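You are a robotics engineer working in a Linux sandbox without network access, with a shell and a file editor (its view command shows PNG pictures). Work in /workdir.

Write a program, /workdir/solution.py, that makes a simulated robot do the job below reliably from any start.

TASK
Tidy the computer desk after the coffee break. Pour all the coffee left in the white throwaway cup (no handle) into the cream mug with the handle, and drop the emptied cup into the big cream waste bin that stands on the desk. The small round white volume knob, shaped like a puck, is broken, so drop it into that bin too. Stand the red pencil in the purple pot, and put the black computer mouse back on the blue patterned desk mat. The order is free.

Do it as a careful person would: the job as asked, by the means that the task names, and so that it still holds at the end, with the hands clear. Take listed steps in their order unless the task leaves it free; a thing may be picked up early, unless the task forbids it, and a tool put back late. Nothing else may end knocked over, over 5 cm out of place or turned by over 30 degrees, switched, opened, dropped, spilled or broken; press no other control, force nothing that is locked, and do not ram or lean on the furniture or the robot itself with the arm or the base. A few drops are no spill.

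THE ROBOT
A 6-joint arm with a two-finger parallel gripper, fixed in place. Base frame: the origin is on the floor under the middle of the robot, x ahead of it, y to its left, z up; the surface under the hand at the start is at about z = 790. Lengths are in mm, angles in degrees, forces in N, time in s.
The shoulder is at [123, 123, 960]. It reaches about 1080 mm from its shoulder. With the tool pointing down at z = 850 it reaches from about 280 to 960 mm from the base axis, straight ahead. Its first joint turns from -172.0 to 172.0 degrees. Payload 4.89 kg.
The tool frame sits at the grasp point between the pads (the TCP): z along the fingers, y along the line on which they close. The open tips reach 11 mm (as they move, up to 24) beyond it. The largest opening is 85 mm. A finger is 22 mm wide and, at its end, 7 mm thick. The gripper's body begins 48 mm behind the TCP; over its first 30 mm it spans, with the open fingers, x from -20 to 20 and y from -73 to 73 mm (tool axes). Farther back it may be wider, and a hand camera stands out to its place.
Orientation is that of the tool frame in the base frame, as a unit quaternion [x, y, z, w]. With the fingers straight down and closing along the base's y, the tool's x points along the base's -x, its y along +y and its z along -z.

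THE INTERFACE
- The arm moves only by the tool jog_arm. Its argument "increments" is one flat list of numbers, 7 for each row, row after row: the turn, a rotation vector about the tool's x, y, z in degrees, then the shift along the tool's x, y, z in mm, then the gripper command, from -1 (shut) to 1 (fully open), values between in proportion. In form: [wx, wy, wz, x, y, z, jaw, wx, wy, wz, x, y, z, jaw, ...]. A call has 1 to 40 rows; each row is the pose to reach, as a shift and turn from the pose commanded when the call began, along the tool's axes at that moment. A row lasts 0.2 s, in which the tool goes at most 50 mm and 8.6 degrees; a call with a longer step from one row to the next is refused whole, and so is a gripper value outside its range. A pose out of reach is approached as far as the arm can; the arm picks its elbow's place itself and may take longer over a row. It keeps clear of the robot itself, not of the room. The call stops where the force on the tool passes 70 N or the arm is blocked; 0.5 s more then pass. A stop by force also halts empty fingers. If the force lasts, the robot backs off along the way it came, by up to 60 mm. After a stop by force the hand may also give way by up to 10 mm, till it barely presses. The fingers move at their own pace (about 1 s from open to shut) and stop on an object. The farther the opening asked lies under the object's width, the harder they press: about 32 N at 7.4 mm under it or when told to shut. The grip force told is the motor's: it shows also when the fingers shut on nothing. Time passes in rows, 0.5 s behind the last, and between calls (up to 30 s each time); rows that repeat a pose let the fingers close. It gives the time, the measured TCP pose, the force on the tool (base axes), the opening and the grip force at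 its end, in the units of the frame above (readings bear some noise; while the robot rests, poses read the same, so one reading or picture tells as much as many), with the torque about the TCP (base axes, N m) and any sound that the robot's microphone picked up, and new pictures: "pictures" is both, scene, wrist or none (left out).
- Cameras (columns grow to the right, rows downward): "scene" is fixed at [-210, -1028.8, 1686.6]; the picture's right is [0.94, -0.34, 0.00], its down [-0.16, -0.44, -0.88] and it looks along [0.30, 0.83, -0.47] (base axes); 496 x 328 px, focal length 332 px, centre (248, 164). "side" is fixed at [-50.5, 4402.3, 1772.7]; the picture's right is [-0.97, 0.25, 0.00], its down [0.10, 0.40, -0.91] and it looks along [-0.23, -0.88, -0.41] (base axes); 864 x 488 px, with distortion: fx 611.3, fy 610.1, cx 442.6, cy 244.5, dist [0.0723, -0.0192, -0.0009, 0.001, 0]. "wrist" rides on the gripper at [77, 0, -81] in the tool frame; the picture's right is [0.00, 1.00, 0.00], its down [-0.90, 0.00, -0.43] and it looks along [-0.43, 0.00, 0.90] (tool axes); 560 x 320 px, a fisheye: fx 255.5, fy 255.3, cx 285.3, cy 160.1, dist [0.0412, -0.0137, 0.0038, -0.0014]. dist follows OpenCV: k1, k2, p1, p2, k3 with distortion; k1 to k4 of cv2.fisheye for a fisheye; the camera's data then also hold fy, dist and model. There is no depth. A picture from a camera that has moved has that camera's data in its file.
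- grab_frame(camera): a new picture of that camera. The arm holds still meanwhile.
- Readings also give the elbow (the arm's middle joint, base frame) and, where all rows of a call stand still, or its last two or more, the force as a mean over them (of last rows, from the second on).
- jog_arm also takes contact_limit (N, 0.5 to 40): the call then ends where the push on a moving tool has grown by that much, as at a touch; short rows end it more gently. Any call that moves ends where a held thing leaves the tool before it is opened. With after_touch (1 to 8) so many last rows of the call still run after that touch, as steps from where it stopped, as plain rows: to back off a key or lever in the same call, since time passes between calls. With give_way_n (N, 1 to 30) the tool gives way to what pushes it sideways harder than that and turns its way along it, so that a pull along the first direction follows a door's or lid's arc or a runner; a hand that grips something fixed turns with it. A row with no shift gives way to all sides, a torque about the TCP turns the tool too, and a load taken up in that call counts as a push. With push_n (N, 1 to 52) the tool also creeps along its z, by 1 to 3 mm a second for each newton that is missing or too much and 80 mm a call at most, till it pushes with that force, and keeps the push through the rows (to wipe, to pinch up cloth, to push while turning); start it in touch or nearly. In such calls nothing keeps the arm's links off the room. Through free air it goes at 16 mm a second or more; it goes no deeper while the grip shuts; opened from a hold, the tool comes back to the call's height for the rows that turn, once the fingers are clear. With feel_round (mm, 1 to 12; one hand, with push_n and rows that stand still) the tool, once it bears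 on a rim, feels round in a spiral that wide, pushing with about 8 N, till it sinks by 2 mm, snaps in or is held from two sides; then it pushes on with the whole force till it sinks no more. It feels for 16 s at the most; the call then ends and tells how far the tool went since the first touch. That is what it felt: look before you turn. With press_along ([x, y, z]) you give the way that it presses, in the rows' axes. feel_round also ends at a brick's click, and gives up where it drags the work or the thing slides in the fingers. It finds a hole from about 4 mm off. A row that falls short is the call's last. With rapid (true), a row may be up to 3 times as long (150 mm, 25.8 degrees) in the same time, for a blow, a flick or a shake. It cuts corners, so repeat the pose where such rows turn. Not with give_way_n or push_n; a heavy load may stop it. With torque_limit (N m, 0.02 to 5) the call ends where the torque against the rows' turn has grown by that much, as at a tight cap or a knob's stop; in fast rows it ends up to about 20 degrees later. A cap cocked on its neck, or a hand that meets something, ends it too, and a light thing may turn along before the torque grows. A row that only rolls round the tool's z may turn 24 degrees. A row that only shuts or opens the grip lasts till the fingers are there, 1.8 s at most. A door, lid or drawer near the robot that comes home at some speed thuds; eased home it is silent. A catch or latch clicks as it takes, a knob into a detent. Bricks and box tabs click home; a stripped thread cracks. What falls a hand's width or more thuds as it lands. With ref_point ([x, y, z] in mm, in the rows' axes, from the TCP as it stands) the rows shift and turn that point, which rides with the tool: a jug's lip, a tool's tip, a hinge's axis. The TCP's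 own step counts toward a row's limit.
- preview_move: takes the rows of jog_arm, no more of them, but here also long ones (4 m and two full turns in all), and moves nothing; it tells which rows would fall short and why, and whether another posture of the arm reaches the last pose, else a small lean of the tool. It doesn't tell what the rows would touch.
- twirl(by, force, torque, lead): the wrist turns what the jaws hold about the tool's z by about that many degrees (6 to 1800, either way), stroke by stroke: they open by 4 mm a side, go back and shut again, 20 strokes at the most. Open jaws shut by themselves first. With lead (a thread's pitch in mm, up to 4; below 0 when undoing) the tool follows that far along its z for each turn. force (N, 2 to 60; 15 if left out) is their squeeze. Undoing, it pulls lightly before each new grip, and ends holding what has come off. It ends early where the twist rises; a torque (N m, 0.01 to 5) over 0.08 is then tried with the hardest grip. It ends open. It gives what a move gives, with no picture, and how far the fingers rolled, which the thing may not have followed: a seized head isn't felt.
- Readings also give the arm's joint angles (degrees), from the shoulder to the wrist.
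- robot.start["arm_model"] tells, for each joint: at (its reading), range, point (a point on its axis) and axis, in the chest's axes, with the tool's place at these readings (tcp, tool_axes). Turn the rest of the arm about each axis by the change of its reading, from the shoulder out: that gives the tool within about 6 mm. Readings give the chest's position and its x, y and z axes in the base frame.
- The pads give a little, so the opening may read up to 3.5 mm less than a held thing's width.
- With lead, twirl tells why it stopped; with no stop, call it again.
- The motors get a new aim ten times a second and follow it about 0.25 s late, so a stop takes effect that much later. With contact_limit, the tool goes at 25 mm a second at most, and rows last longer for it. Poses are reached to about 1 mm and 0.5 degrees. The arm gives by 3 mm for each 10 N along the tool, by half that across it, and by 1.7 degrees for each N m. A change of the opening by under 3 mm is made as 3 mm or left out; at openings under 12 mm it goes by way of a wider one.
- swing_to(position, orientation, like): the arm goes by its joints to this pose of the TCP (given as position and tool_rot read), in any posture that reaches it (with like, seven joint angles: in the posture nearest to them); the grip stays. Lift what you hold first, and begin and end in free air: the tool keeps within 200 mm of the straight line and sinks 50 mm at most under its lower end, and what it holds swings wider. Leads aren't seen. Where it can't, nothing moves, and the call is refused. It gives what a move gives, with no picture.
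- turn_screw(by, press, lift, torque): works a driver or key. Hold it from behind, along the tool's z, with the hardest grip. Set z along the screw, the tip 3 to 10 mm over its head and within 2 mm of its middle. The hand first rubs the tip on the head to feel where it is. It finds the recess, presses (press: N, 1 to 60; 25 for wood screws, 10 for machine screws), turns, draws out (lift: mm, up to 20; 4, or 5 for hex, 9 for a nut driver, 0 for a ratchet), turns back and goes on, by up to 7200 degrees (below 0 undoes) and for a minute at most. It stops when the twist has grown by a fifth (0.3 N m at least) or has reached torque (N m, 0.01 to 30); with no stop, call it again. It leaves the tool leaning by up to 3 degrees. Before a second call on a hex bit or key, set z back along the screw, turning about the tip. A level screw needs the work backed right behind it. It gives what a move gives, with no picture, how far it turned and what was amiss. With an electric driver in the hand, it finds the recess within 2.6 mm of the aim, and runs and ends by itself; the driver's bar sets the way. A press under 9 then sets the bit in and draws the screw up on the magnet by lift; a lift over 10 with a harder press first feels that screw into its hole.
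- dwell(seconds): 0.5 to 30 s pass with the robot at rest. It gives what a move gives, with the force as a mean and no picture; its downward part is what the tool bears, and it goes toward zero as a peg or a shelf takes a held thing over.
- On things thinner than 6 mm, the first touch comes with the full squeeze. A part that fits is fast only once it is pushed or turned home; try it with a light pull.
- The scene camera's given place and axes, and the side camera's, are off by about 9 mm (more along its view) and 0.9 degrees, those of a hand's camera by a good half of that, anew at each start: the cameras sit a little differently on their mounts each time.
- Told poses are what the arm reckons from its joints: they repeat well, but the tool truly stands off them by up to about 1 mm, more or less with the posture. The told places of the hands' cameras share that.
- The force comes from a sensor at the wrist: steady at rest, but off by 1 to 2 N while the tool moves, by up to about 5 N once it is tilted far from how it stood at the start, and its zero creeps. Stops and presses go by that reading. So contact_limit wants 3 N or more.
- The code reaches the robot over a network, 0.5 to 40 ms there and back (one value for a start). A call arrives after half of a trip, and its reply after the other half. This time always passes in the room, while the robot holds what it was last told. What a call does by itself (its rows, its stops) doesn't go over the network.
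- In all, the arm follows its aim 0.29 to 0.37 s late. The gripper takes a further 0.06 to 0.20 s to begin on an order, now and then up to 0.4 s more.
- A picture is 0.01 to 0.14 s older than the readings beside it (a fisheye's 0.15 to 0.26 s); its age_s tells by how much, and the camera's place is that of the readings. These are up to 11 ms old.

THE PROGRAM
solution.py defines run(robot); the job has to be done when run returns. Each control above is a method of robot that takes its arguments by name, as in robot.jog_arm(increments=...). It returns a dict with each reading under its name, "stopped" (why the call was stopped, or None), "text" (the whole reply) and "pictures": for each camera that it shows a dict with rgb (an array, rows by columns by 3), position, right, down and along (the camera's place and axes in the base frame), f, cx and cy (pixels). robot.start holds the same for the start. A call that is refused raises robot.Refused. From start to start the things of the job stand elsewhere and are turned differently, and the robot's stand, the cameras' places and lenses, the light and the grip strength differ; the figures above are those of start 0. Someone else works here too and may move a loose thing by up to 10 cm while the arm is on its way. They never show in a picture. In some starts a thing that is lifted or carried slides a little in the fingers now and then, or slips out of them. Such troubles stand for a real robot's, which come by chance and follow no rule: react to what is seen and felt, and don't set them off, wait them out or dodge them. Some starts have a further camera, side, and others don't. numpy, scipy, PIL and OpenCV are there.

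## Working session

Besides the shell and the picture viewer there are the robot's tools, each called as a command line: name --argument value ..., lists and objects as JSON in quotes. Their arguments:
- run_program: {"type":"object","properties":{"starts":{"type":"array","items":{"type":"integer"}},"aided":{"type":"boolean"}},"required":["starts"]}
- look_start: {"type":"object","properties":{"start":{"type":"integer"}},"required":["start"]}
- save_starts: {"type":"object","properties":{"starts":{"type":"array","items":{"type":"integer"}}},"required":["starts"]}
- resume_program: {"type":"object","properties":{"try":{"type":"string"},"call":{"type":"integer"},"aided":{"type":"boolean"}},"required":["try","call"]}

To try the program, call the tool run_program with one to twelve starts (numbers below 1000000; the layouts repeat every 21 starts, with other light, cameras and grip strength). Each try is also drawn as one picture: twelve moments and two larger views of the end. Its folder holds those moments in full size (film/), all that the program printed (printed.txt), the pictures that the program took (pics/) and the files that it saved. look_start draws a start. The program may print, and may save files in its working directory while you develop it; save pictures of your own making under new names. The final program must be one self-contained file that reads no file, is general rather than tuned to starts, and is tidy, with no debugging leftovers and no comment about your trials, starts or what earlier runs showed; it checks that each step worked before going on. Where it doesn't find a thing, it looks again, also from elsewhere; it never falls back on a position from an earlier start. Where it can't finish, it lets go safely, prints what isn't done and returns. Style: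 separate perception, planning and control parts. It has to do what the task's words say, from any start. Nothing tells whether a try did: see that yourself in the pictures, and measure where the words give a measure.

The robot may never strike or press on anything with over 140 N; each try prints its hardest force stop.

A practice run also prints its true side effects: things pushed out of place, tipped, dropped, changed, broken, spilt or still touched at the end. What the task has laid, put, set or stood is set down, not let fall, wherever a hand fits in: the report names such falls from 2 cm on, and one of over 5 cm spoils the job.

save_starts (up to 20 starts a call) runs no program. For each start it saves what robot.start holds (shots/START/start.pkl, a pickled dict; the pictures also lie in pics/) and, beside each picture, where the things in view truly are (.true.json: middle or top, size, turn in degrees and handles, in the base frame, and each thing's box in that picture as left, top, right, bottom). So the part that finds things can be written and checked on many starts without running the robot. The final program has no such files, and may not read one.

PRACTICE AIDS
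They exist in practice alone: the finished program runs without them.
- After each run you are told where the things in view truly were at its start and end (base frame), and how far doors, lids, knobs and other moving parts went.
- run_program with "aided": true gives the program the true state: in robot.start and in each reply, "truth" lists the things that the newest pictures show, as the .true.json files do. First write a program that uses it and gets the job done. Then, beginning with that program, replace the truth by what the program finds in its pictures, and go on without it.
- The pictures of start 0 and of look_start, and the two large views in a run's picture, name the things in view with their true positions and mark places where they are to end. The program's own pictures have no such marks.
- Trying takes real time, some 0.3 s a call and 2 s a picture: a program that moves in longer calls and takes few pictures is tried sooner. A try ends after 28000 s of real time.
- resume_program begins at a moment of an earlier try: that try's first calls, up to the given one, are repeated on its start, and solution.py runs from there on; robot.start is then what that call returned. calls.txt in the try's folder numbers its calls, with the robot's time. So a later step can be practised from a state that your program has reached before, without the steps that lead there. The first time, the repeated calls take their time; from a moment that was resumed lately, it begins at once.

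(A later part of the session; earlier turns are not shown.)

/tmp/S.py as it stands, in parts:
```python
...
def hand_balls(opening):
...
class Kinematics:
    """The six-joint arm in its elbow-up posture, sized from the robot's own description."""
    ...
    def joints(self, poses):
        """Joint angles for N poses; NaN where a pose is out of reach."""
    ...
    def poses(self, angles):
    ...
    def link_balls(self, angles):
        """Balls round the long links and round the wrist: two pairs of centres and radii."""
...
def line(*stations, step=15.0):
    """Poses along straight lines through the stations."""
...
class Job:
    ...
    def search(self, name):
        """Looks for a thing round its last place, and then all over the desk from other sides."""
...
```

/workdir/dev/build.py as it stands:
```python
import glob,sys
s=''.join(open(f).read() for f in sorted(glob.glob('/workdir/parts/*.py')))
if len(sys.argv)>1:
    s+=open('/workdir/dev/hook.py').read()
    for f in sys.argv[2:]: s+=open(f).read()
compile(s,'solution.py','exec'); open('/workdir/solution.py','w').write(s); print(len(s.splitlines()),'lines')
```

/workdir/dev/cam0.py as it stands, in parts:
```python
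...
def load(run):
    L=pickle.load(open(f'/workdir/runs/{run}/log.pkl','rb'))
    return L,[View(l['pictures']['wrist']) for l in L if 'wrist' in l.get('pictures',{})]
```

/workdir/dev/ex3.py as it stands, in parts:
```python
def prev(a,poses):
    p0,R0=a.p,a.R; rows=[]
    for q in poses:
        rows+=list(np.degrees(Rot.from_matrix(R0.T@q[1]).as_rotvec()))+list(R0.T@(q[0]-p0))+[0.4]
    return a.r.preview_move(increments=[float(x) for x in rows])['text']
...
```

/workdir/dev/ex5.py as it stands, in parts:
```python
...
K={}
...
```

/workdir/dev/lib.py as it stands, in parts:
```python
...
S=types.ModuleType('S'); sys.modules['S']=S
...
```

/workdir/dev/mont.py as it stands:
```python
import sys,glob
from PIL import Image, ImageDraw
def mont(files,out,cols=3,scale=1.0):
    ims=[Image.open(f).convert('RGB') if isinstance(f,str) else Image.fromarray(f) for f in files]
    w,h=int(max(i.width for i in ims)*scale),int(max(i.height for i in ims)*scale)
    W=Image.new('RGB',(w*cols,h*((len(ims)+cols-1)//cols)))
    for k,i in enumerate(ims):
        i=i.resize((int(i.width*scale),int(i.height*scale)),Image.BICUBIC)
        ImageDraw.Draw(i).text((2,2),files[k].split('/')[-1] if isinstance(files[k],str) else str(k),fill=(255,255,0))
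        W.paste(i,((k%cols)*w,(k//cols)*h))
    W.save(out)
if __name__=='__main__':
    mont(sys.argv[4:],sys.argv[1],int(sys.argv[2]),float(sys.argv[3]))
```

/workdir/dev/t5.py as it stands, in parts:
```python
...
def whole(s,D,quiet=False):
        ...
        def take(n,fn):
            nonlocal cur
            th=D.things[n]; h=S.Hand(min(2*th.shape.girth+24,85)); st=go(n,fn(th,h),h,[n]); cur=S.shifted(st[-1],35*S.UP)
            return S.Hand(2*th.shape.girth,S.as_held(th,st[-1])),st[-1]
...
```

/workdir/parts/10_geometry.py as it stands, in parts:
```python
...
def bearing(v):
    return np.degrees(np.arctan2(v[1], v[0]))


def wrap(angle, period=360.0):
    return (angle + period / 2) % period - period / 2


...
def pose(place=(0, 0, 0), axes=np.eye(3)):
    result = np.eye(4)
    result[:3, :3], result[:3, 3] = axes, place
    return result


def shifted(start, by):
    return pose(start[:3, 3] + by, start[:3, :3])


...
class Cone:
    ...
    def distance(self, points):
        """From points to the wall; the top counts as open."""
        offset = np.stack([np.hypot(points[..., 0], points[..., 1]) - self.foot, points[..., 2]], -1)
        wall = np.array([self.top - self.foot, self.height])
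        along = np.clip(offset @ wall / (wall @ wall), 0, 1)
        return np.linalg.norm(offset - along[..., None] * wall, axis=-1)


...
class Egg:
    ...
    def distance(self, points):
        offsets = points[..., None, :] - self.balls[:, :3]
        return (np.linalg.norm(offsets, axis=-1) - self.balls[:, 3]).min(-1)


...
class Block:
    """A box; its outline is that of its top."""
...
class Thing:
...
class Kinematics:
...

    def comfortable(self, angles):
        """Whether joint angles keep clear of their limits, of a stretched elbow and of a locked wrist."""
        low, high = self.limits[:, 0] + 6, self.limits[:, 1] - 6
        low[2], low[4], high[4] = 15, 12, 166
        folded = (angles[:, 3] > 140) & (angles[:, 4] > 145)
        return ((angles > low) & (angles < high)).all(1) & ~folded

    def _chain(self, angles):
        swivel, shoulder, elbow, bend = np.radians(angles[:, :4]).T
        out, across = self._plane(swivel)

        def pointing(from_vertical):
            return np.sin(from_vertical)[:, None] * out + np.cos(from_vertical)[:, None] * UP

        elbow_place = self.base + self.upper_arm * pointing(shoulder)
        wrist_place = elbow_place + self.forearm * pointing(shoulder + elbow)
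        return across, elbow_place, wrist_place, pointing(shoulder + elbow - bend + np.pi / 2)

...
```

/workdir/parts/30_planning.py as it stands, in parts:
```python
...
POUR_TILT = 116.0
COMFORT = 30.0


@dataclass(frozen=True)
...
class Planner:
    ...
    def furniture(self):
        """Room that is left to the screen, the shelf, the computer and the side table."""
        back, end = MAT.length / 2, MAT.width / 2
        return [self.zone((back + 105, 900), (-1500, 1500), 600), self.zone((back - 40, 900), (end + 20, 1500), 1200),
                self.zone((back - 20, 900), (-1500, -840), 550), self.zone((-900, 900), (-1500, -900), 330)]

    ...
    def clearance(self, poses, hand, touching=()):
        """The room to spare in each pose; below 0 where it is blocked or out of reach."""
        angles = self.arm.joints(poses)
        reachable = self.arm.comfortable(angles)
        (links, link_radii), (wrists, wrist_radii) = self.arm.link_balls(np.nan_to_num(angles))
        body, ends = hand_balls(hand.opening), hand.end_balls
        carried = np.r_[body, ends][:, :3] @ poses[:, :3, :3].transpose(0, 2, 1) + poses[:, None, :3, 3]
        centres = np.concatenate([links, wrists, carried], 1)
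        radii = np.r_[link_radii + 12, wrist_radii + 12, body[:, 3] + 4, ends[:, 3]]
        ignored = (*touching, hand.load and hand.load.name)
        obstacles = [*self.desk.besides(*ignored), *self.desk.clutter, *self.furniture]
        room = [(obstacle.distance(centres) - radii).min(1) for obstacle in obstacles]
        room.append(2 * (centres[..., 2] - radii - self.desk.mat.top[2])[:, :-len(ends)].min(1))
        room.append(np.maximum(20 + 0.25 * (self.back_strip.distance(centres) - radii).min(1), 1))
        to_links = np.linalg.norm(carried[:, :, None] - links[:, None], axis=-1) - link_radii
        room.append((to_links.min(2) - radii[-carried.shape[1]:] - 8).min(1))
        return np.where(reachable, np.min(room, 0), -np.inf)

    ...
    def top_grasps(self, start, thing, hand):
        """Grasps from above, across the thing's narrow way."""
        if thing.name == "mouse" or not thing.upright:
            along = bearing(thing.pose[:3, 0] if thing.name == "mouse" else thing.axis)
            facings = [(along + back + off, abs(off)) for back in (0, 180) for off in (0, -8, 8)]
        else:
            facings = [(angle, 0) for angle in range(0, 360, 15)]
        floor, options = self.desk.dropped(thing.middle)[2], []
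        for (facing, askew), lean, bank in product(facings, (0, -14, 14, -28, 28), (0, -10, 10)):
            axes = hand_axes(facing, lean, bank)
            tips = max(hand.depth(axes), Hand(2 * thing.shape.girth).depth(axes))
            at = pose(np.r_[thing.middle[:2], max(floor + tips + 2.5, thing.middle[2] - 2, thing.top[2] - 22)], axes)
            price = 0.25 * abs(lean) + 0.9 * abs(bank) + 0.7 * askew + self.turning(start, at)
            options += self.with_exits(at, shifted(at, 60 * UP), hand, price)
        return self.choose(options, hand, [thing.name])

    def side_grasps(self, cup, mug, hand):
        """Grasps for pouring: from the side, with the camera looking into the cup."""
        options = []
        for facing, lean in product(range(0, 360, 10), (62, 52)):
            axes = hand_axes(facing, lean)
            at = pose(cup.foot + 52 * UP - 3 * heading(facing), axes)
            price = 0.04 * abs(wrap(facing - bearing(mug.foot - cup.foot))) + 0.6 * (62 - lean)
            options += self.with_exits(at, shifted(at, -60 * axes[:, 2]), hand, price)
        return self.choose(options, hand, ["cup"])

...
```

```bash
cd /workdir/dev; sed -i 's/print(f,round(P.clearance(S.line(S.shifted(at,-60\*at\[:3,2\]),at),h,\[.cup.\]).min()),parts(P,at,h,\[.cup.\]))/print(f,np.round(P.clearance(S.line(S.shifted(at,-60*at[:3,2]),at),h,["cup"])),parts(P,S.shifted(at,-60*at[:3,2]),h,["cup"]))/' t6.py; python3 t6.py
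```

```text
280 [-13. -14. -15. -16. -16. -17.] ([(3, 'pot2', 'body35'), (80, 'pencil4', 'body25'), (89, 'clutter7', 'body33')], [39.0, 32.0, 101.0, 91.0, 141.0, -40.0], True)
290 [-17. -16. -15. -14. -13. -11.] ([(23, 'pot2', 'body35'), (82, 'pencil4', 'body25'), (103, 'clutter7', 'end43')], [41.0, 29.0, 109.0, 104.0, 146.0, -51.0], True)
300 [ -5.  -3.   0.   3.   6. -inf] ([(41, 'pot2', 'body34'), (78, 'pencil4', 'body33'), (113, 'clutter7', 'end43')], [42.0, 26.0, 118.0, 123.0, 150.0, -65.0], True)
310 [-inf -inf -inf -inf -inf -inf] ([(57, 'pot2', 'body34'), (73, 'pencil4', 'body33'), (105, 'clutter8', 'end51')], [43.0, 25.0, 127.0, 147.0, 152.0, -84.0], False)
320 [-inf -inf -inf -inf -inf -inf] ([(73, 'pencil4', 'body33'), (74, 'pot2', 'body34'), (95, 'clutter8', 'end51')], [43.0, 28.0, 134.0, 175.0, 151.0, -105.0], False)
340 [23. 25. 27. 29. 32. 27.] ([(78, 'clutter8', 'end51'), (86, 'pencil4', 'body33'), (104, 'pot2', 'end47')], [38.0, 35.0, 144.0, 225.0, 138.0, -143.0], True)
0 [ 17. -inf -inf -inf -inf -inf] ([(65, 'clutter8', 'end51'), (105, 'pencil4', 'end43'), (108, 'mug1', 'end55')], [23.0, 42.0, 155.0, 257.0, 110.0, -169.0], True)
50 [-inf -inf -inf -inf  31.  29.] ([(34, 'mug1', 'body38'), (57, 'clutter8', 'end51'), (92, 'mug6', 'body40')], [-31.0, 25.0, 165.0, 205.0, 29.0, 108.0], False)
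170 -42 10 -10 ([(-10, 'bin0', 'link18'), (34, 'zone13', 'end51'), (61, 'clutter8', 'wrist22')], [-45.0, 39.0, 120.0, 199.0, 74.0, -33.0], True) [np.float64(-15.0), np.float64(-15.0), np.float64(-2.0)]
170 14 -10 -10 ([(-13, 'zone13', 'body25'), (-10, 'bin0', 'link18'), (50, 'zone9', 'body30')], [-40.0, 43.0, 78.0, 103.0, 89.0, -31.0], True) [np.float64(23.0), np.float64(28.0), np.float64(39.0)]
170 14 0 -15 ([(-17, 'zone13', 'body25'), (-15, 'bin0', 'link18'), (42, 'zone9', 'body30')], [-37.0, 42.0, 81.0, 110.0, 96.0, -26.0], True) [np.float64(22.0), np.float64(29.0), np.float64(38.0)]
170 28 -10 -10 ([(-39, 'zone13', 'body25'), (-10, 'zone9', 'body30'), (9, 'bin0', 'link17')], [-38.0, 51.0, 63.0, 85.0, 95.0, -29.0], True) [np.float64(-10.0), np.float64(-10.0), np.float64(-10.0)]
350 -28 10 -10 ([(-85, 'zone13', 'body31'), (-10, 'zone9', 'body30'), (9, 'bin0', 'link17')], [-38.0, 51.0, 63.0, 85.0, 95.0, 151.0], True) [np.float64(-10.0), np.float64(-10.0), np.float64(-10.0)]
350 -14 0 -15 ([(-65, 'zone13', 'body31'), (-15, 'bin0', 'link18'), (23, 'zone9', 'body31')], [-37.0, 42.0, 81.0, 110.0, 96.0, 154.0], True) [np.float64(19.0), np.float64(23.0), np.float64(23.0)]
350 -14 10 -10 ([(-66, 'zone13', 'body31'), (-10, 'bin0', 'link18'), (25, 'zone9', 'body31')], [-40.0, 43.0, 78.0, 103.0, 89.0, 149.0], True) [np.float64(19.0), np.float64(25.0), np.float64(25.0)]
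350 42 -10 -10 ([(-10, 'bin0', 'link18'), (28, 'zone13', 'body31'), (61, 'clutter8', 'wrist22')], [-45.0, 39.0, 120.0, 199.0, 74.0, 147.0], True) [np.float64(-15.0), np.float64(-15.0), np.float64(30.0)]
```

```bash
cd /workdir; cat > dev/m_prev.py <<'E'
def MAIN(job):
    rng=np.random.default_rng(1); K=job.kinematics; cur=job.arm.pose; q0=K.joints(cur[None])[0]; out=[]
    for k in range(420):
        q=np.array([rng.uniform(-30,40),rng.uniform(5,45),rng.uniform(70,155),rng.uniform(60,265),rng.choice([rng.uniform(120,168),rng.uniform(15,165)]),rng.uniform(-170,170)])
        if K.poses(q[None])[0,2,3]<815: continue
        Q=np.linspace(q0,q,37)[1:]; P=K.poses(Q); rows=[]
        for r in np.linalg.inv(cur)@P: rows+=[*Rotation.from_matrix(r[:3,:3]).as_rotvec(degrees=True),*r[:3,3],1]
        try: t=job.arm.robot.preview_move(increments=[float(x) for x in rows])['text']
        except Exception as e: t='ERR '+str(e)
        out.append((Q,t))
    _pickle.dump(out,open('prev.pkl','wb'))
    for Q,t in out[:10]: print(np.round(Q[-1]),t[:400])
E
python3 dev/build.py dev dev/m_prev.py
```

```text
1514 lines
```

run_program --starts '[3]' --aided true

```text
start 3: the program ran to its end; ended at 13 s after 362 calls; force stops 0; side effects: none; picture: runs/012_start3/film.png
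truly, at the start (base frame, mm): mixing cup middle [520.0, 216.0, 833.0], turned -180.0 degrees; mug middle [581.0, 39.0, 840.0], turned -90.0 degrees; cream waste bin top [567.0, -555.0, 793.0], turned -28.0 degrees; volume knob middle [598.0, 537.0, 807.0], turned -180.0 degrees; pencil middle [488.0, 436.0, 797.0], turned -90.0 degrees; printed pot top [609.0, 357.0, 797.0], turned -180.0 degrees; fan test stand middle [-909.0, 3444.0, 893.0], turned 0.0 degrees; computer mouse middle [710.0, -320.0, 808.0], turned 77.0 degrees; desk mat middle [585.0, 187.0, 791.0], turned -180.0 degrees
truly, at the end (base frame, mm): mixing cup middle [520.0, 216.0, 833.0], turned -180.0 degrees; mug middle [581.0, 39.0, 840.0], turned -90.0 degrees; cream waste bin top [567.0, -555.0, 793.0], turned -28.0 degrees; volume knob middle [598.0, 537.0, 807.0], turned -180.0 degrees; pencil middle [488.0, 436.0, 797.0], turned -90.0 degrees; printed pot top [609.0, 357.0, 797.0], turned -180.0 degrees; fan test stand middle [-909.0, 3444.0, 893.0], turned 0.0 degrees; computer mouse middle [710.0, -320.0, 808.0], turned 77.0 degrees; desk mat middle [585.0, 187.0, 791.0], turned -180.0 degrees
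[  6.  43.  82. 254. 135. -31.] every row is in reach
[  8.   6. 134. 170. 133. -67.] every row is in reach
[  2.  10. 104. 102. 133.  -5.] every row is in reach
[  6.  10. 123. 219. 149.  10.] every row is in reach
[  2.   7. 125. 235. 148. 116.] would fall short: row 36 (row 36: joint 5 at its end (1 is at the shoulder); short by 2.0 mm and 51.0 degrees; another posture of the arm reaches the last pose)
[ 26.  13.  77. 235. 146. -10.] every row is in reach
[-11.   5. 125. 208. 160.  47.] would fall short: row 33, 34, 35, 36 (row 33: the arm would meet the robot's body; short by 14.0 mm and 5.0 degrees; no clear posture reaches the last pose from here; it does with the tool turned by [12.0, 1.0, 9.0] degrees about the base axes)
[ 26.  44.  83. 159. 163.  30.] every row is in reach
[-28.  32. 148. 229. 163.  91.] would fall short: row 30, 31, 32, 33, 34, 35, 36 (row 30: the arm would meet the robot's body; short by 5.0 mm and 2.0 degrees; no clear posture reaches the last pose from here; it does with the tool turned by [12.0, -1.0, -9.0] degrees about the base axes)
[-15.  38.  75. 229. 128. -62.] every row is in reach
end t 0.0 calls 1 real 66
```

```bash
cd /workdir/dev; cat > t7.py <<'E'
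from lib import *
import re,collections
out=pickle.load(open('/workdir/runs/012_start3/prev.pkl','rb')); s=pickle.load(open('/workdir/shots/3/start.pkl','rb')); K=S.Kinematics(s)
good=[];bad=[];why=collections.Counter()
for Q,t in out:
    m=re.search(r'\(row (\d+): ([^;]*);',t)
    if t.startswith('every'): good+=list(Q[10:]); continue
    if not m: why[t[:50]]+=1; continue
    r=int(m[1])-1; why[m[2]]+=1; good+=list(Q[10:max(r-1,10)])
    if 'meet' in m[2]: bad.append((Q[r],m[2]))
print(why); good=np.array(good); B=np.array([b for b,_ in bad])
def selfd(Q):
    (l,lr),(w,wr)=K.link_balls(Q); P=K.poses(Q); b=S.hand_balls(85); c=b[:,:3]@P[:,:3,:3].transpose(0,2,1)+P[:,None,:3,3]
    return np.linalg.norm(c[:,:,None]-l[:,None],axis=-1)-lr-b[:,3][:,None]
dg,db=selfd(good),selfd(B)
print('good min per hand ball',np.round(dg.min((0,2))))
for (q,w),d in list(zip(bad,db))[:45]:
    i,j=np.unravel_index((d-dg.min((0,2))[:,None]).argmin(),d.shape); print(np.round(q).astype(int),w[19:],i,j,round(d[i,j]),np.round(K.poses(q[None])[0,:3,3]))
E
python3 t7.py
```

```text
Counter({"the arm would meet the robot's body": 76, 'joint 6 at its end (1 is at the shoulder)': 11, 'joint 3 at its end (1 is at the shoulder)': 8, 'joint 5 at its end (1 is at the shoulder)': 3, "the arm can't take that pose from this posture": 1})
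good min per hand ball [ 10.  10.  13.  26.  48.  27. -38. -14.  38.  43.  20.  11.  37.  50.
  52.  24.  14.  43.]
[-12   4 121 196 154  41] the robot's body 10 18 21 [ 512. -186. 1220.]
[-29  25 137 202 150  71] the robot's body 10 18 25 [ 424. -286.  952.]
[ -8  26 118 135 150  83] the robot's body 10 18 31 [ 541. -143.  887.]
[-15  10  92 150 147  67] the robot's body 11 18 19 [ 640. -231. 1282.]
[ -22   20  129  113  148 -107] the robot's body 14 18 57 [ 361. -198.  860.]
[-15  36 102 249 147   5] the robot's body 11 16 11 [ 623. -218. 1157.]
[  22   31  122   67  141 -117] the robot's body 14 18 68 [315.  45. 865.]
[ -3   8 146 191 154  95] the robot's body 10 18 29 [ 429. -101. 1003.]
[-17  15 112 134 153  31] the robot's body 10 18 26 [ 549. -231. 1043.]
[ -28    7   87  247  149 -143] the robot's body 16 17 5 [ 388. -255. 1509.]
[-30  11 130 139 158 -79] the robot's body 14 18 49 [ 384. -290.  979.]
[ 19  42 133 202 153  41] the robot's body 10 18 22 [517.  68. 831.]
[  17    6   95  107  149 -128] the robot's body 16 18 16 [ 602.   86. 1195.]
[ 20  17 113 130 147  39] the robot's body 11 18 21 [574. 118. 985.]
[ 10  16 114 226 153 128] the robot's body 1 17 25 [ 583.   12. 1229.]
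[-23  24 136 259 141  25] the robot's body 11 16 9 [ 444. -226. 1101.]
[ -5   8 113 215 159 -81] the robot's body 14 18 46 [ 528. -137. 1284.]
[-23  19 132 104 153 -94] the robot's body 14 18 51 [ 317. -199.  873.]
[  7  29 138  89 124 -63] the robot's body 4 18 81 [181.  11. 809.]
[ -11   32  135   75  125 -130] the robot's body 4 18 81 [166. -27. 846.]
[ 23  11 121 228 129 160] the robot's body 4 16 64 [ 573.  193. 1240.]
[ 14  34  92 182 156 -83] the robot's body 14 18 50 [ 753.   85. 1113.]
[ -5  11 103 192 150 131] the robot's body 1 18 36 [ 628. -128. 1293.]
[  22   19   77  221  153 -132] the robot's body 15 18 20 [ 611.  131. 1466.]
[ 19  27 140  62  63  62] the robot's body 8 0 24 [ 23. 245. 915.]
[-21  24 128 129 165 -66] the robot's body 14 18 45 [ 416. -245.  903.]
[-22  38 133 212 151  73] the robot's body 10 18 24 [ 469. -252.  887.]
[   7   21  120  116  149 -105] the robot's body 14 18 54 [505. -18. 902.]
[ -3  15  75 184 163  33] the robot's body 10 18 19 [ 622. -123. 1477.]
[ -8  12 140  75 155 -94] the robot's body 14 18 47 [ 240. -112.  907.]
[-13  37 145  90  79  50] the robot's body 9 0 32 [ 98. 178. 815.]
[  2  30 134  70 107 143] the robot's body 9 0 54 [140.  66. 867.]
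[ 17  39 124 231 156   4] the robot's body 11 16 12 [572.  67. 972.]
[-16  20  71 186 154 -95] the robot's body 14 18 49 [ 646. -256. 1463.]
[  20   28  111   91  150 -107] the robot's body 14 18 53 [491.  80. 885.]
[  1  18 150  81 152 147] the robot's body 1 18 33 [163. -79. 875.]
[  -1   17   89  152  150 -105] the robot's body 14 18 53 [ 718.  -85. 1242.]
[-29  40  73 123 149  31] the robot's body 10 18 30 [ 681. -432. 1034.]
[  33   15  129  235  152 -114] the robot's body 14 18 48 [ 484.  181. 1158.]
[ -12    7  116   89  150 -133] the robot's body 16 18 15 [ 428. -154. 1010.]
[ 15  22 153  90  46 -56] the robot's body 4 18 81 [  5. 298. 848.]
[  -5   25  120   68  153 -106] the robot's body 14 18 47 [ 372. -108.  904.]
[   5   12  148  263  142 -134] the robot's body 16 16 10 [ 409.  -25. 1142.]
[-10  21 141  85 120 132] the robot's body 9 0 72 [152.  -4. 837.]
[ 13  17  83 212 157  30] the robot's body 11 17 13 [ 626.   44. 1424.]
```

```bash
cd /workdir/dev; cat >> t7.py <<'E'
im=np.full((900,1500,3),255,np.uint8)
def pt(q,k): return (int((q[5]+180)*2),int((170-q[4])*8)) if k==0 else ((int(760+(q[3]-40)*3),int((170-q[4])*8)) if k==1 else None)
for q in good:
    if q[4]>115:
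        for k in (0,1): cv2.circle(im,pt(q,k),2,(0,160,0) if q[3]<215 else (0,0,255),-1)
for q in B:
    P=K.poses(q[None])[0]
    for k in (0,1): cv2.circle(im,pt(q,k),5,((255,0,0) if q[3]<215 else (255,0,255)) if P[0,3]>250 else (0,0,0),-1)
for a in (130,140,145,150,160): cv2.line(im,(0,(170-a)*8),(1500,(170-a)*8),(150,150,150)); cv2.putText(im,str(a),(725,(170-a)*8),0,.4,(0,0,0))
for a in range(-180,181,45): cv2.putText(im,str(a),((a+180)*2,455),0,.4,(0,0,0))
for a in range(60,280,20): cv2.putText(im,str(a),(760+(a-40)*3,455),0,.4,(0,0,0))
mont([im[:470]],'/workdir/view/a.png',1,1)
E
python3 t7.py >/dev/null
```

```text
(no output)
```

View /workdir/view/a.png

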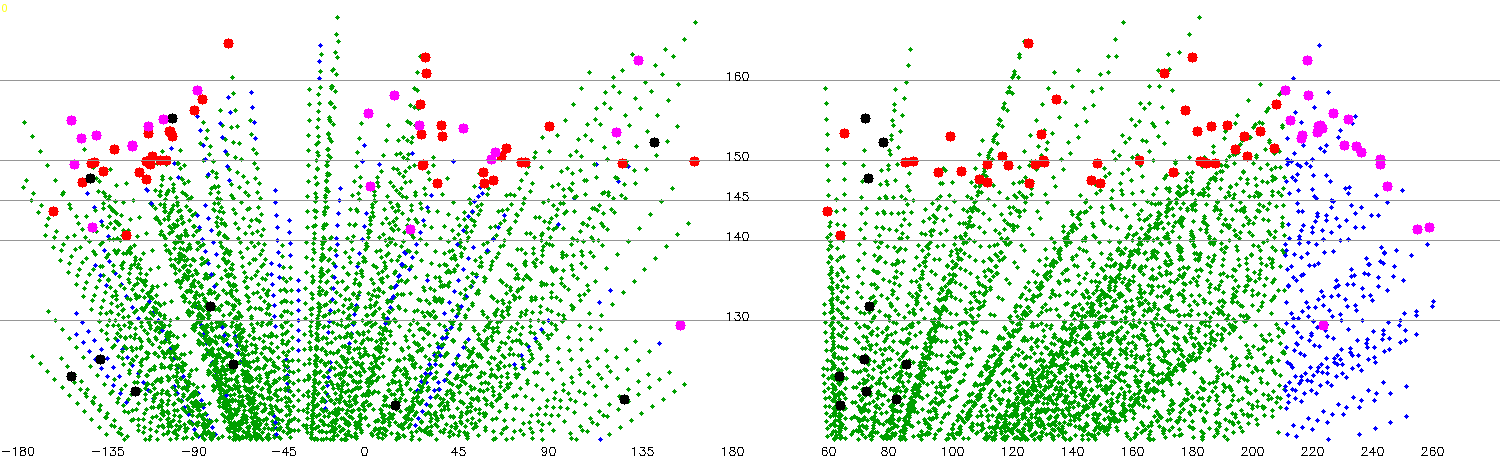

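```bash
cd /workdir; python3 - <<'E'
s=open('parts/10_geometry.py').read()
old=s[s.index('    def comfortable('):s.index('    def _chain(')]
new='''    def comfortable(self, angles):
        """Whether joint angles keep clear of their limits, of a stretched elbow, of a locked wrist
        and of folding the hand against the forearm."""
        low, high = self.limits[:, 0] + 6, self.limits[:, 1] - 6
        low[2], low[4], high[3] = 15, 15, 235
        bend, side, roll = angles[:, 3:].T
        fold_limit = np.where(bend > 205, 122, np.where(np.abs(roll + 48) < 32, 151, 143))
        return ((angles > low) & (angles < high)).all(1) & (side < fold_limit)

'''
s=s.replace(old,new)
open('parts/10_geometry.py','w').write(s)
s=open('parts/30_planning.py').read()
s=s.replace('''        to_links = np.linalg.norm(carried[:, :, None] - links[:, None], axis=-1) - link_radii
        room.append((to_links.min(2) - radii[-carried.shape[1]:] - 8).min(1))
''','''        room.append((CHEST.distance(carried) - radii[-carried.shape[1]:]).min(1))
''')
s=s.replace("COMFORT = 30.0\n",'COMFORT = 30.0\nCHEST = Thing("robot", Block(440, 560, 1130), pose())\n')
s=s.replace("link_radii + 12, wrist_radii + 12","link_radii + 5, wrist_radii + 5").replace("back + 105","back + 120")
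s=s.replace("(0, -14, 14, -28, 28), (0, -10, 10)","range(-28, 29, 7), (0, -10, 10)")
s=s.replace("price = 0.04 * abs(wrap(facing - bearing(mug.foot - cup.foot))) + 0.6 * (62 - lean)","price = 0.2 * abs(wrap(facing - bearing(mug.foot - cup.foot))) + 1.2 * (62 - lean)")
s=s.replace("for facing, lean in product(range(0, 360, 10), (62, 52)):","for facing, lean in product(range(0, 360, 5), (62, 52)):")
open('parts/30_planning.py','w').write(s)
s=open('dev/t5.py').read()
s=s.replace("cur=S.shifted(st[-1],35*S.UP)","cur=S.shifted(st[-1],35*S.UP) if n=='cup' else st[0]")
open('dev/t5.py','w').write(s)
E
cd dev; timeout 550 python3 t5.py $(seq 0 20)
```

```text
0 [ -72. -732.] knob f180 l0 b0 c46 | drop f45 l15 b0 c46 | cup f300 l62 b0 c37 | pour 280 | drop f285 l15 b0 c39 | pencil f273 l50 b0 c36 | ins f320 l-40 b0 c7 | mouse f160 l0 b0 c35 | set f183 l0 b0 c31 | [ -10. -360.   22.] 2s
1 [  33. -704.] knob f195 l0 b0 c45 | drop f330 l15 b0 c46 | cup f290 l62 b0 c28 | pour 270 | drop f285 l15 b0 c39 | pencil f270 l50 b0 c36 | ins f310 l-40 b0 c7 | mouse f170 l-7 b0 c26 | set f180 l-7 b0 c31 | [ -10. -360.   22.] 2s
2 [ -94. -561.] knob f195 l0 b0 c45 | drop f210 l15 b0 c46 | cup f295 l62 b0 c34 | pour 275 | drop f210 l15 b0 c39 | pencil f270 l50 b0 c36 | ins f310 l-40 b0 c7 | mouse f170 l21 b10 c7 | set f0 l21 b10 c31 | [ -10. -360.   22.] 3s
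3 [ -18. -742.] knob f180 l0 b0 c46 | drop f315 l15 b0 c46 | cup f295 l62 b0 c34 | pour 275 | drop f255 l15 b0 c39 | pencil f270 l50 b0 c36 | ins f310 l-40 b0 c7 | mouse f167 l0 b0 c18 | set f180 l0 b0 c31 | [ -10. -360.   22.] 2s
4 [ -74. -713.] knob f195 l0 b0 c45 | drop f210 l15 b0 c46 | cup f295 l62 b0 c34 | pour 275 | drop f210 l15 b0 c39 | pencil f270 l50 b0 c36 | ins f310 l-40 b0 c7 | mouse f175 l-14 b0 c32 | set f180 l-14 b0 c31 | [ -10. -360.   22.] 2s
5 [  -5. -710.] knob f195 l0 b0 c45 | drop f30 l15 b0 c46 | cup f290 l62 b0 c28 | pour 270 | drop f285 l15 b0 c39 | pencil f270 l50 b0 c36 | ins f310 l-40 b0 c7 | mouse f200 l0 b0 c42 | set f180 l0 b0 c31 | [ -10. -360.   22.] 2s
6 [ -67. -667.] knob f195 l0 b0 c45 | drop f210 l15 b0 c46 | cup f290 l62 b0 c28 | pour 270 | drop f210 l15 b0 c39 | pencil f270 l50 b0 c36 | ins f310 l-40 b0 c7 | mouse f170 l-21 b0 c31 | set f180 l-21 b0 c31 | [ -10. -360.   22.] 2s
7 [ -31. -718.] knob f195 l0 b0 c45 | drop f30 l15 b0 c46 | cup f295 l62 b0 c34 | pour 275 | drop f255 l15 b0 c39 | pencil f270 l50 b0 c36 | ins f310 l-40 b0 c7 | mouse f72 l0 b0 c45 | set f360 l0 b0 c31 | [ -10. -360.   22.] 2s
8 [ -24. -690.] knob f195 l0 b0 c45 | drop f45 l15 b0 c46 | cup f295 l62 b0 c34 | pour 285 | drop f285 l15 b0 c39 | pencil f270 l50 b0 c36 | ins f310 l-40 b0 c7 | mouse f180 l-7 b0 c26 | set f180 l-7 b0 c31 | [ -10. -360.   22.] 2s
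9 [  -7. -739.] knob f195 l0 b0 c45 | drop f330 l15 b0 c46 | cup f290 l62 b0 c28 | pour 270 | drop f285 l15 b0 c39 | pencil f270 l50 b0 c36 | ins f310 l-40 b0 c7 | mouse f253 l7 b0 c41 | set f180 l7 b0 c28 | [ -20. -360.   22.] 2s
10 [   7. -657.] knob f195 l0 b0 c45 | drop f45 l15 b0 c46 | cup f295 l62 b0 c34 | pour 275 | drop f285 l15 b0 c39 | pencil f270 l50 b0 c36 | ins f310 l-40 b0 c7 | mouse f182 l-0 b-10 c22 | set f180 l0 b-10 c28 | [ -20. -360.   22.] 3s
11 [  -7. -714.] knob f195 l0 b0 c45 | drop f315 l15 b0 c46 | cup f290 l62 b0 c28 | pour 270 | drop f270 l15 b0 c39 | pencil f270 l50 b0 c36 | ins f310 l-40 b0 c7 | mouse f170 l-7 b0 c26 | set f180 l-7 b0 c31 | [ -10. -360.   22.] 2s
12 [ -64. -742.] knob f195 l0 b0 c45 | drop f210 l15 b0 c46 | cup f295 l62 b0 c34 | pour 275 | drop f210 l15 b0 c39 | pencil f270 l50 b0 c36 | ins f310 l-40 b0 c7 | mouse f171 l-7 b0 c23 | set f180 l-7 b0 c31 | [ -10. -360.   22.] 2s
13 [  -6. -698.] knob f195 l0 b0 c45 | drop f330 l15 b0 c46 | cup f295 l62 b0 c34 | pour 275 | drop f300 l15 b0 c39 | pencil f270 l50 b0 c36 | ins f310 l-40 b0 c7 | mouse f182 l0 b0 c54 | set f180 l0 b0 c28 | [ -20. -360.   22.] 2s
14 [ -85. -639.] knob f195 l0 b0 c45 | drop f225 l15 b0 c46 | cup f295 l62 b0 c34 | pour 275 | drop f210 l15 b0 c39 | pencil f270 l50 b0 c36 | ins f310 l-40 b0 c7 | mouse f187 l14 b0 c7 | set f180 l14 b0 c31 | [ -10. -360.   22.] 3s
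15 [ -24. -710.] knob f195 l0 b0 c45 | drop f45 l15 b0 c46 | cup f295 l62 b0 c34 | pour 275 | drop f285 l15 b0 c39 | pencil f270 l50 b0 c36 | ins f310 l-40 b0 c7 | mouse f181 l-14 b0 c26 | set f180 l-14 b0 c31 | [ -10. -360.   22.] 2s
16 [   3. -698.] knob f195 l0 b0 c45 | drop f45 l15 b0 c46 | cup f295 l62 b0 c34 | pour 275 | drop f285 l15 b0 c39 | pencil f270 l50 b0 c36 | ins f310 l-40 b0 c7 | mouse f170 l-7 b0 c26 | set f180 l-7 b0 c31 | [ -10. -360.   22.] 2s
17 [ -25. -682.] knob f195 l0 b0 c45 | drop f45 l15 b0 c46 | cup f295 l62 b0 c34 | pour 275 | drop f285 l15 b0 c39 | pencil f270 l50 b0 c36 | ins f310 l-40 b0 c7 | mouse f170 l-14 b0 c25 | set f180 l-14 b0 c31 | [ -10. -360.   22.] 2s
18 [  30. -751.] knob f195 l0 b0 c45 | drop f330 l15 b0 c46 | cup f295 l62 b0 c34 | pour 285 | drop f285 l15 b0 c39 | pencil f270 l50 b0 c36 | ins f310 l-40 b0 c7 | mouse f105 l0 b0 c48 | set f180 l0 b0 c28 | [ -20. -360.   22.] 2s
19 [ -51. -703.] knob f195 l0 b0 c45 | drop f45 l15 b0 c46 | cup f295 l62 b0 c34 | pour 275 | drop f285 l15 b0 c39 | pencil f270 l50 b0 c36 | ins f310 l-40 b0 c7 | lookpot* f300 l49 b0 c63 | mouse f186 l0 b0 c53 | set f180 l0 b0 c28 | [ -20. -360.   22.] 2s
20 [ -58. -718.] knob f195 l0 b0 c45 | drop f30 l15 b0 c46 | cup f295 l62 b0 c34 | pour 275 | drop f255 l15 b0 c39 | pencil f270 l50 b0 c36 | ins f310 l-40 b0 c7 | mouse f207 l0 b0 c73 | set f180 l0 b0 c28 | [ -20. -360.   22.] 2s
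```

```bash
cd /workdir; grep -n -A3 "pen 6\|m down\|^floor" runs/011_start2/printed.txt | cut -c1-220; grep -n "heard" runs/011_start2/printed.txt | cut -c1-200; python3 - <<'E'
import pickle
L=pickle.load(open('/workdir/runs/011_start2/log.pkl','rb'))
print([(i,l['heard']) for i,l in enumerate(L) if 'heard' in l])
E
```

```text
28:open 66.2 [451.2, -380.5, 1019.9] w 85.2 g 0.0  ['heard']
29-   [open] mixing cup [ 468. -379.  834.] yaw 151.0 tilt 0  rel [-94.7 -16.8 160. ]
30-out 68.0 [451.0, -380.4, 1149.9] w 85.2 g 0.1  []
31-lookbin 70.4 [450.7, -440.8, 1180.3] w 85.2 g 0.1  []
--
56:pen 6 122.2 [449.9, 496.2, 822.2] w 24.4 g 0.1  []
57-STOP stopped in row 8: the force on the tool changed by as much as was asked; the commanded pose now lies on the row's line, as far along as the tool got
58-pen touch 124.4 [450.7, 495.4, 817.2] w 24.4 g 0.1 stopped in row 8: the force on the tool changed by as much as was asked; the commanded pose now lies on the row's line, as far along as the tool got ['stopped in row 
59-touch at [0.7        0.08559707 0.34660849] [0.7, 0.8, 0.0]
--
71:floor 145.5 [560.0, 332.4, 948.6] w 7.6 g 36.2 stopped in row 15: the force on the tool changed by as much as was asked; the commanded pose now lies on the row's line, as far along as the tool got ['stopped in row 15'
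72-touch [570.0626459  350.64838613 797.34627422]
73-open 146.7 [560.0, 332.3, 948.6] w 30.0 g 0.1  []
74-   [open] pencil [564. 352. 883.] yaw -14.0 tilt 91  rel [27.7  6.1 62.5]
--
95:m down 172.5 [544.9, -179.8, 826.0] w 66.0 g 34.8 stopped in row 17: the force on the tool changed by as much as was asked; the commanded pose now lies on the row's line, as far along as the tool got ['hardest press o
96-open 173.7 [544.9, -179.8, 826.0] w 85.2 g 0.0  ['hardest press of base, trunk or arm so far', 'stops so far']
97-up 175.5 [545.3, -180.4, 963.8] w 85.2 g 0.1  ['hardest press of base, trunk or arm so far', 'stops so far']
98-end 178.5 [521.2, 99.8, 1151.1] w 85.2 g 0.1  ['hardest press of base, trunk or arm so far', 'stops so far']
28:open 66.2 [451.2, -380.5, 1019.9] w 85.2 g 0.0  ['heard']
48:open 105.2 [450.6, -380.5, 1019.8] w 85.2 g 0.1  ['heard']
[(21, 'thud'), (37, 'thud')]
```

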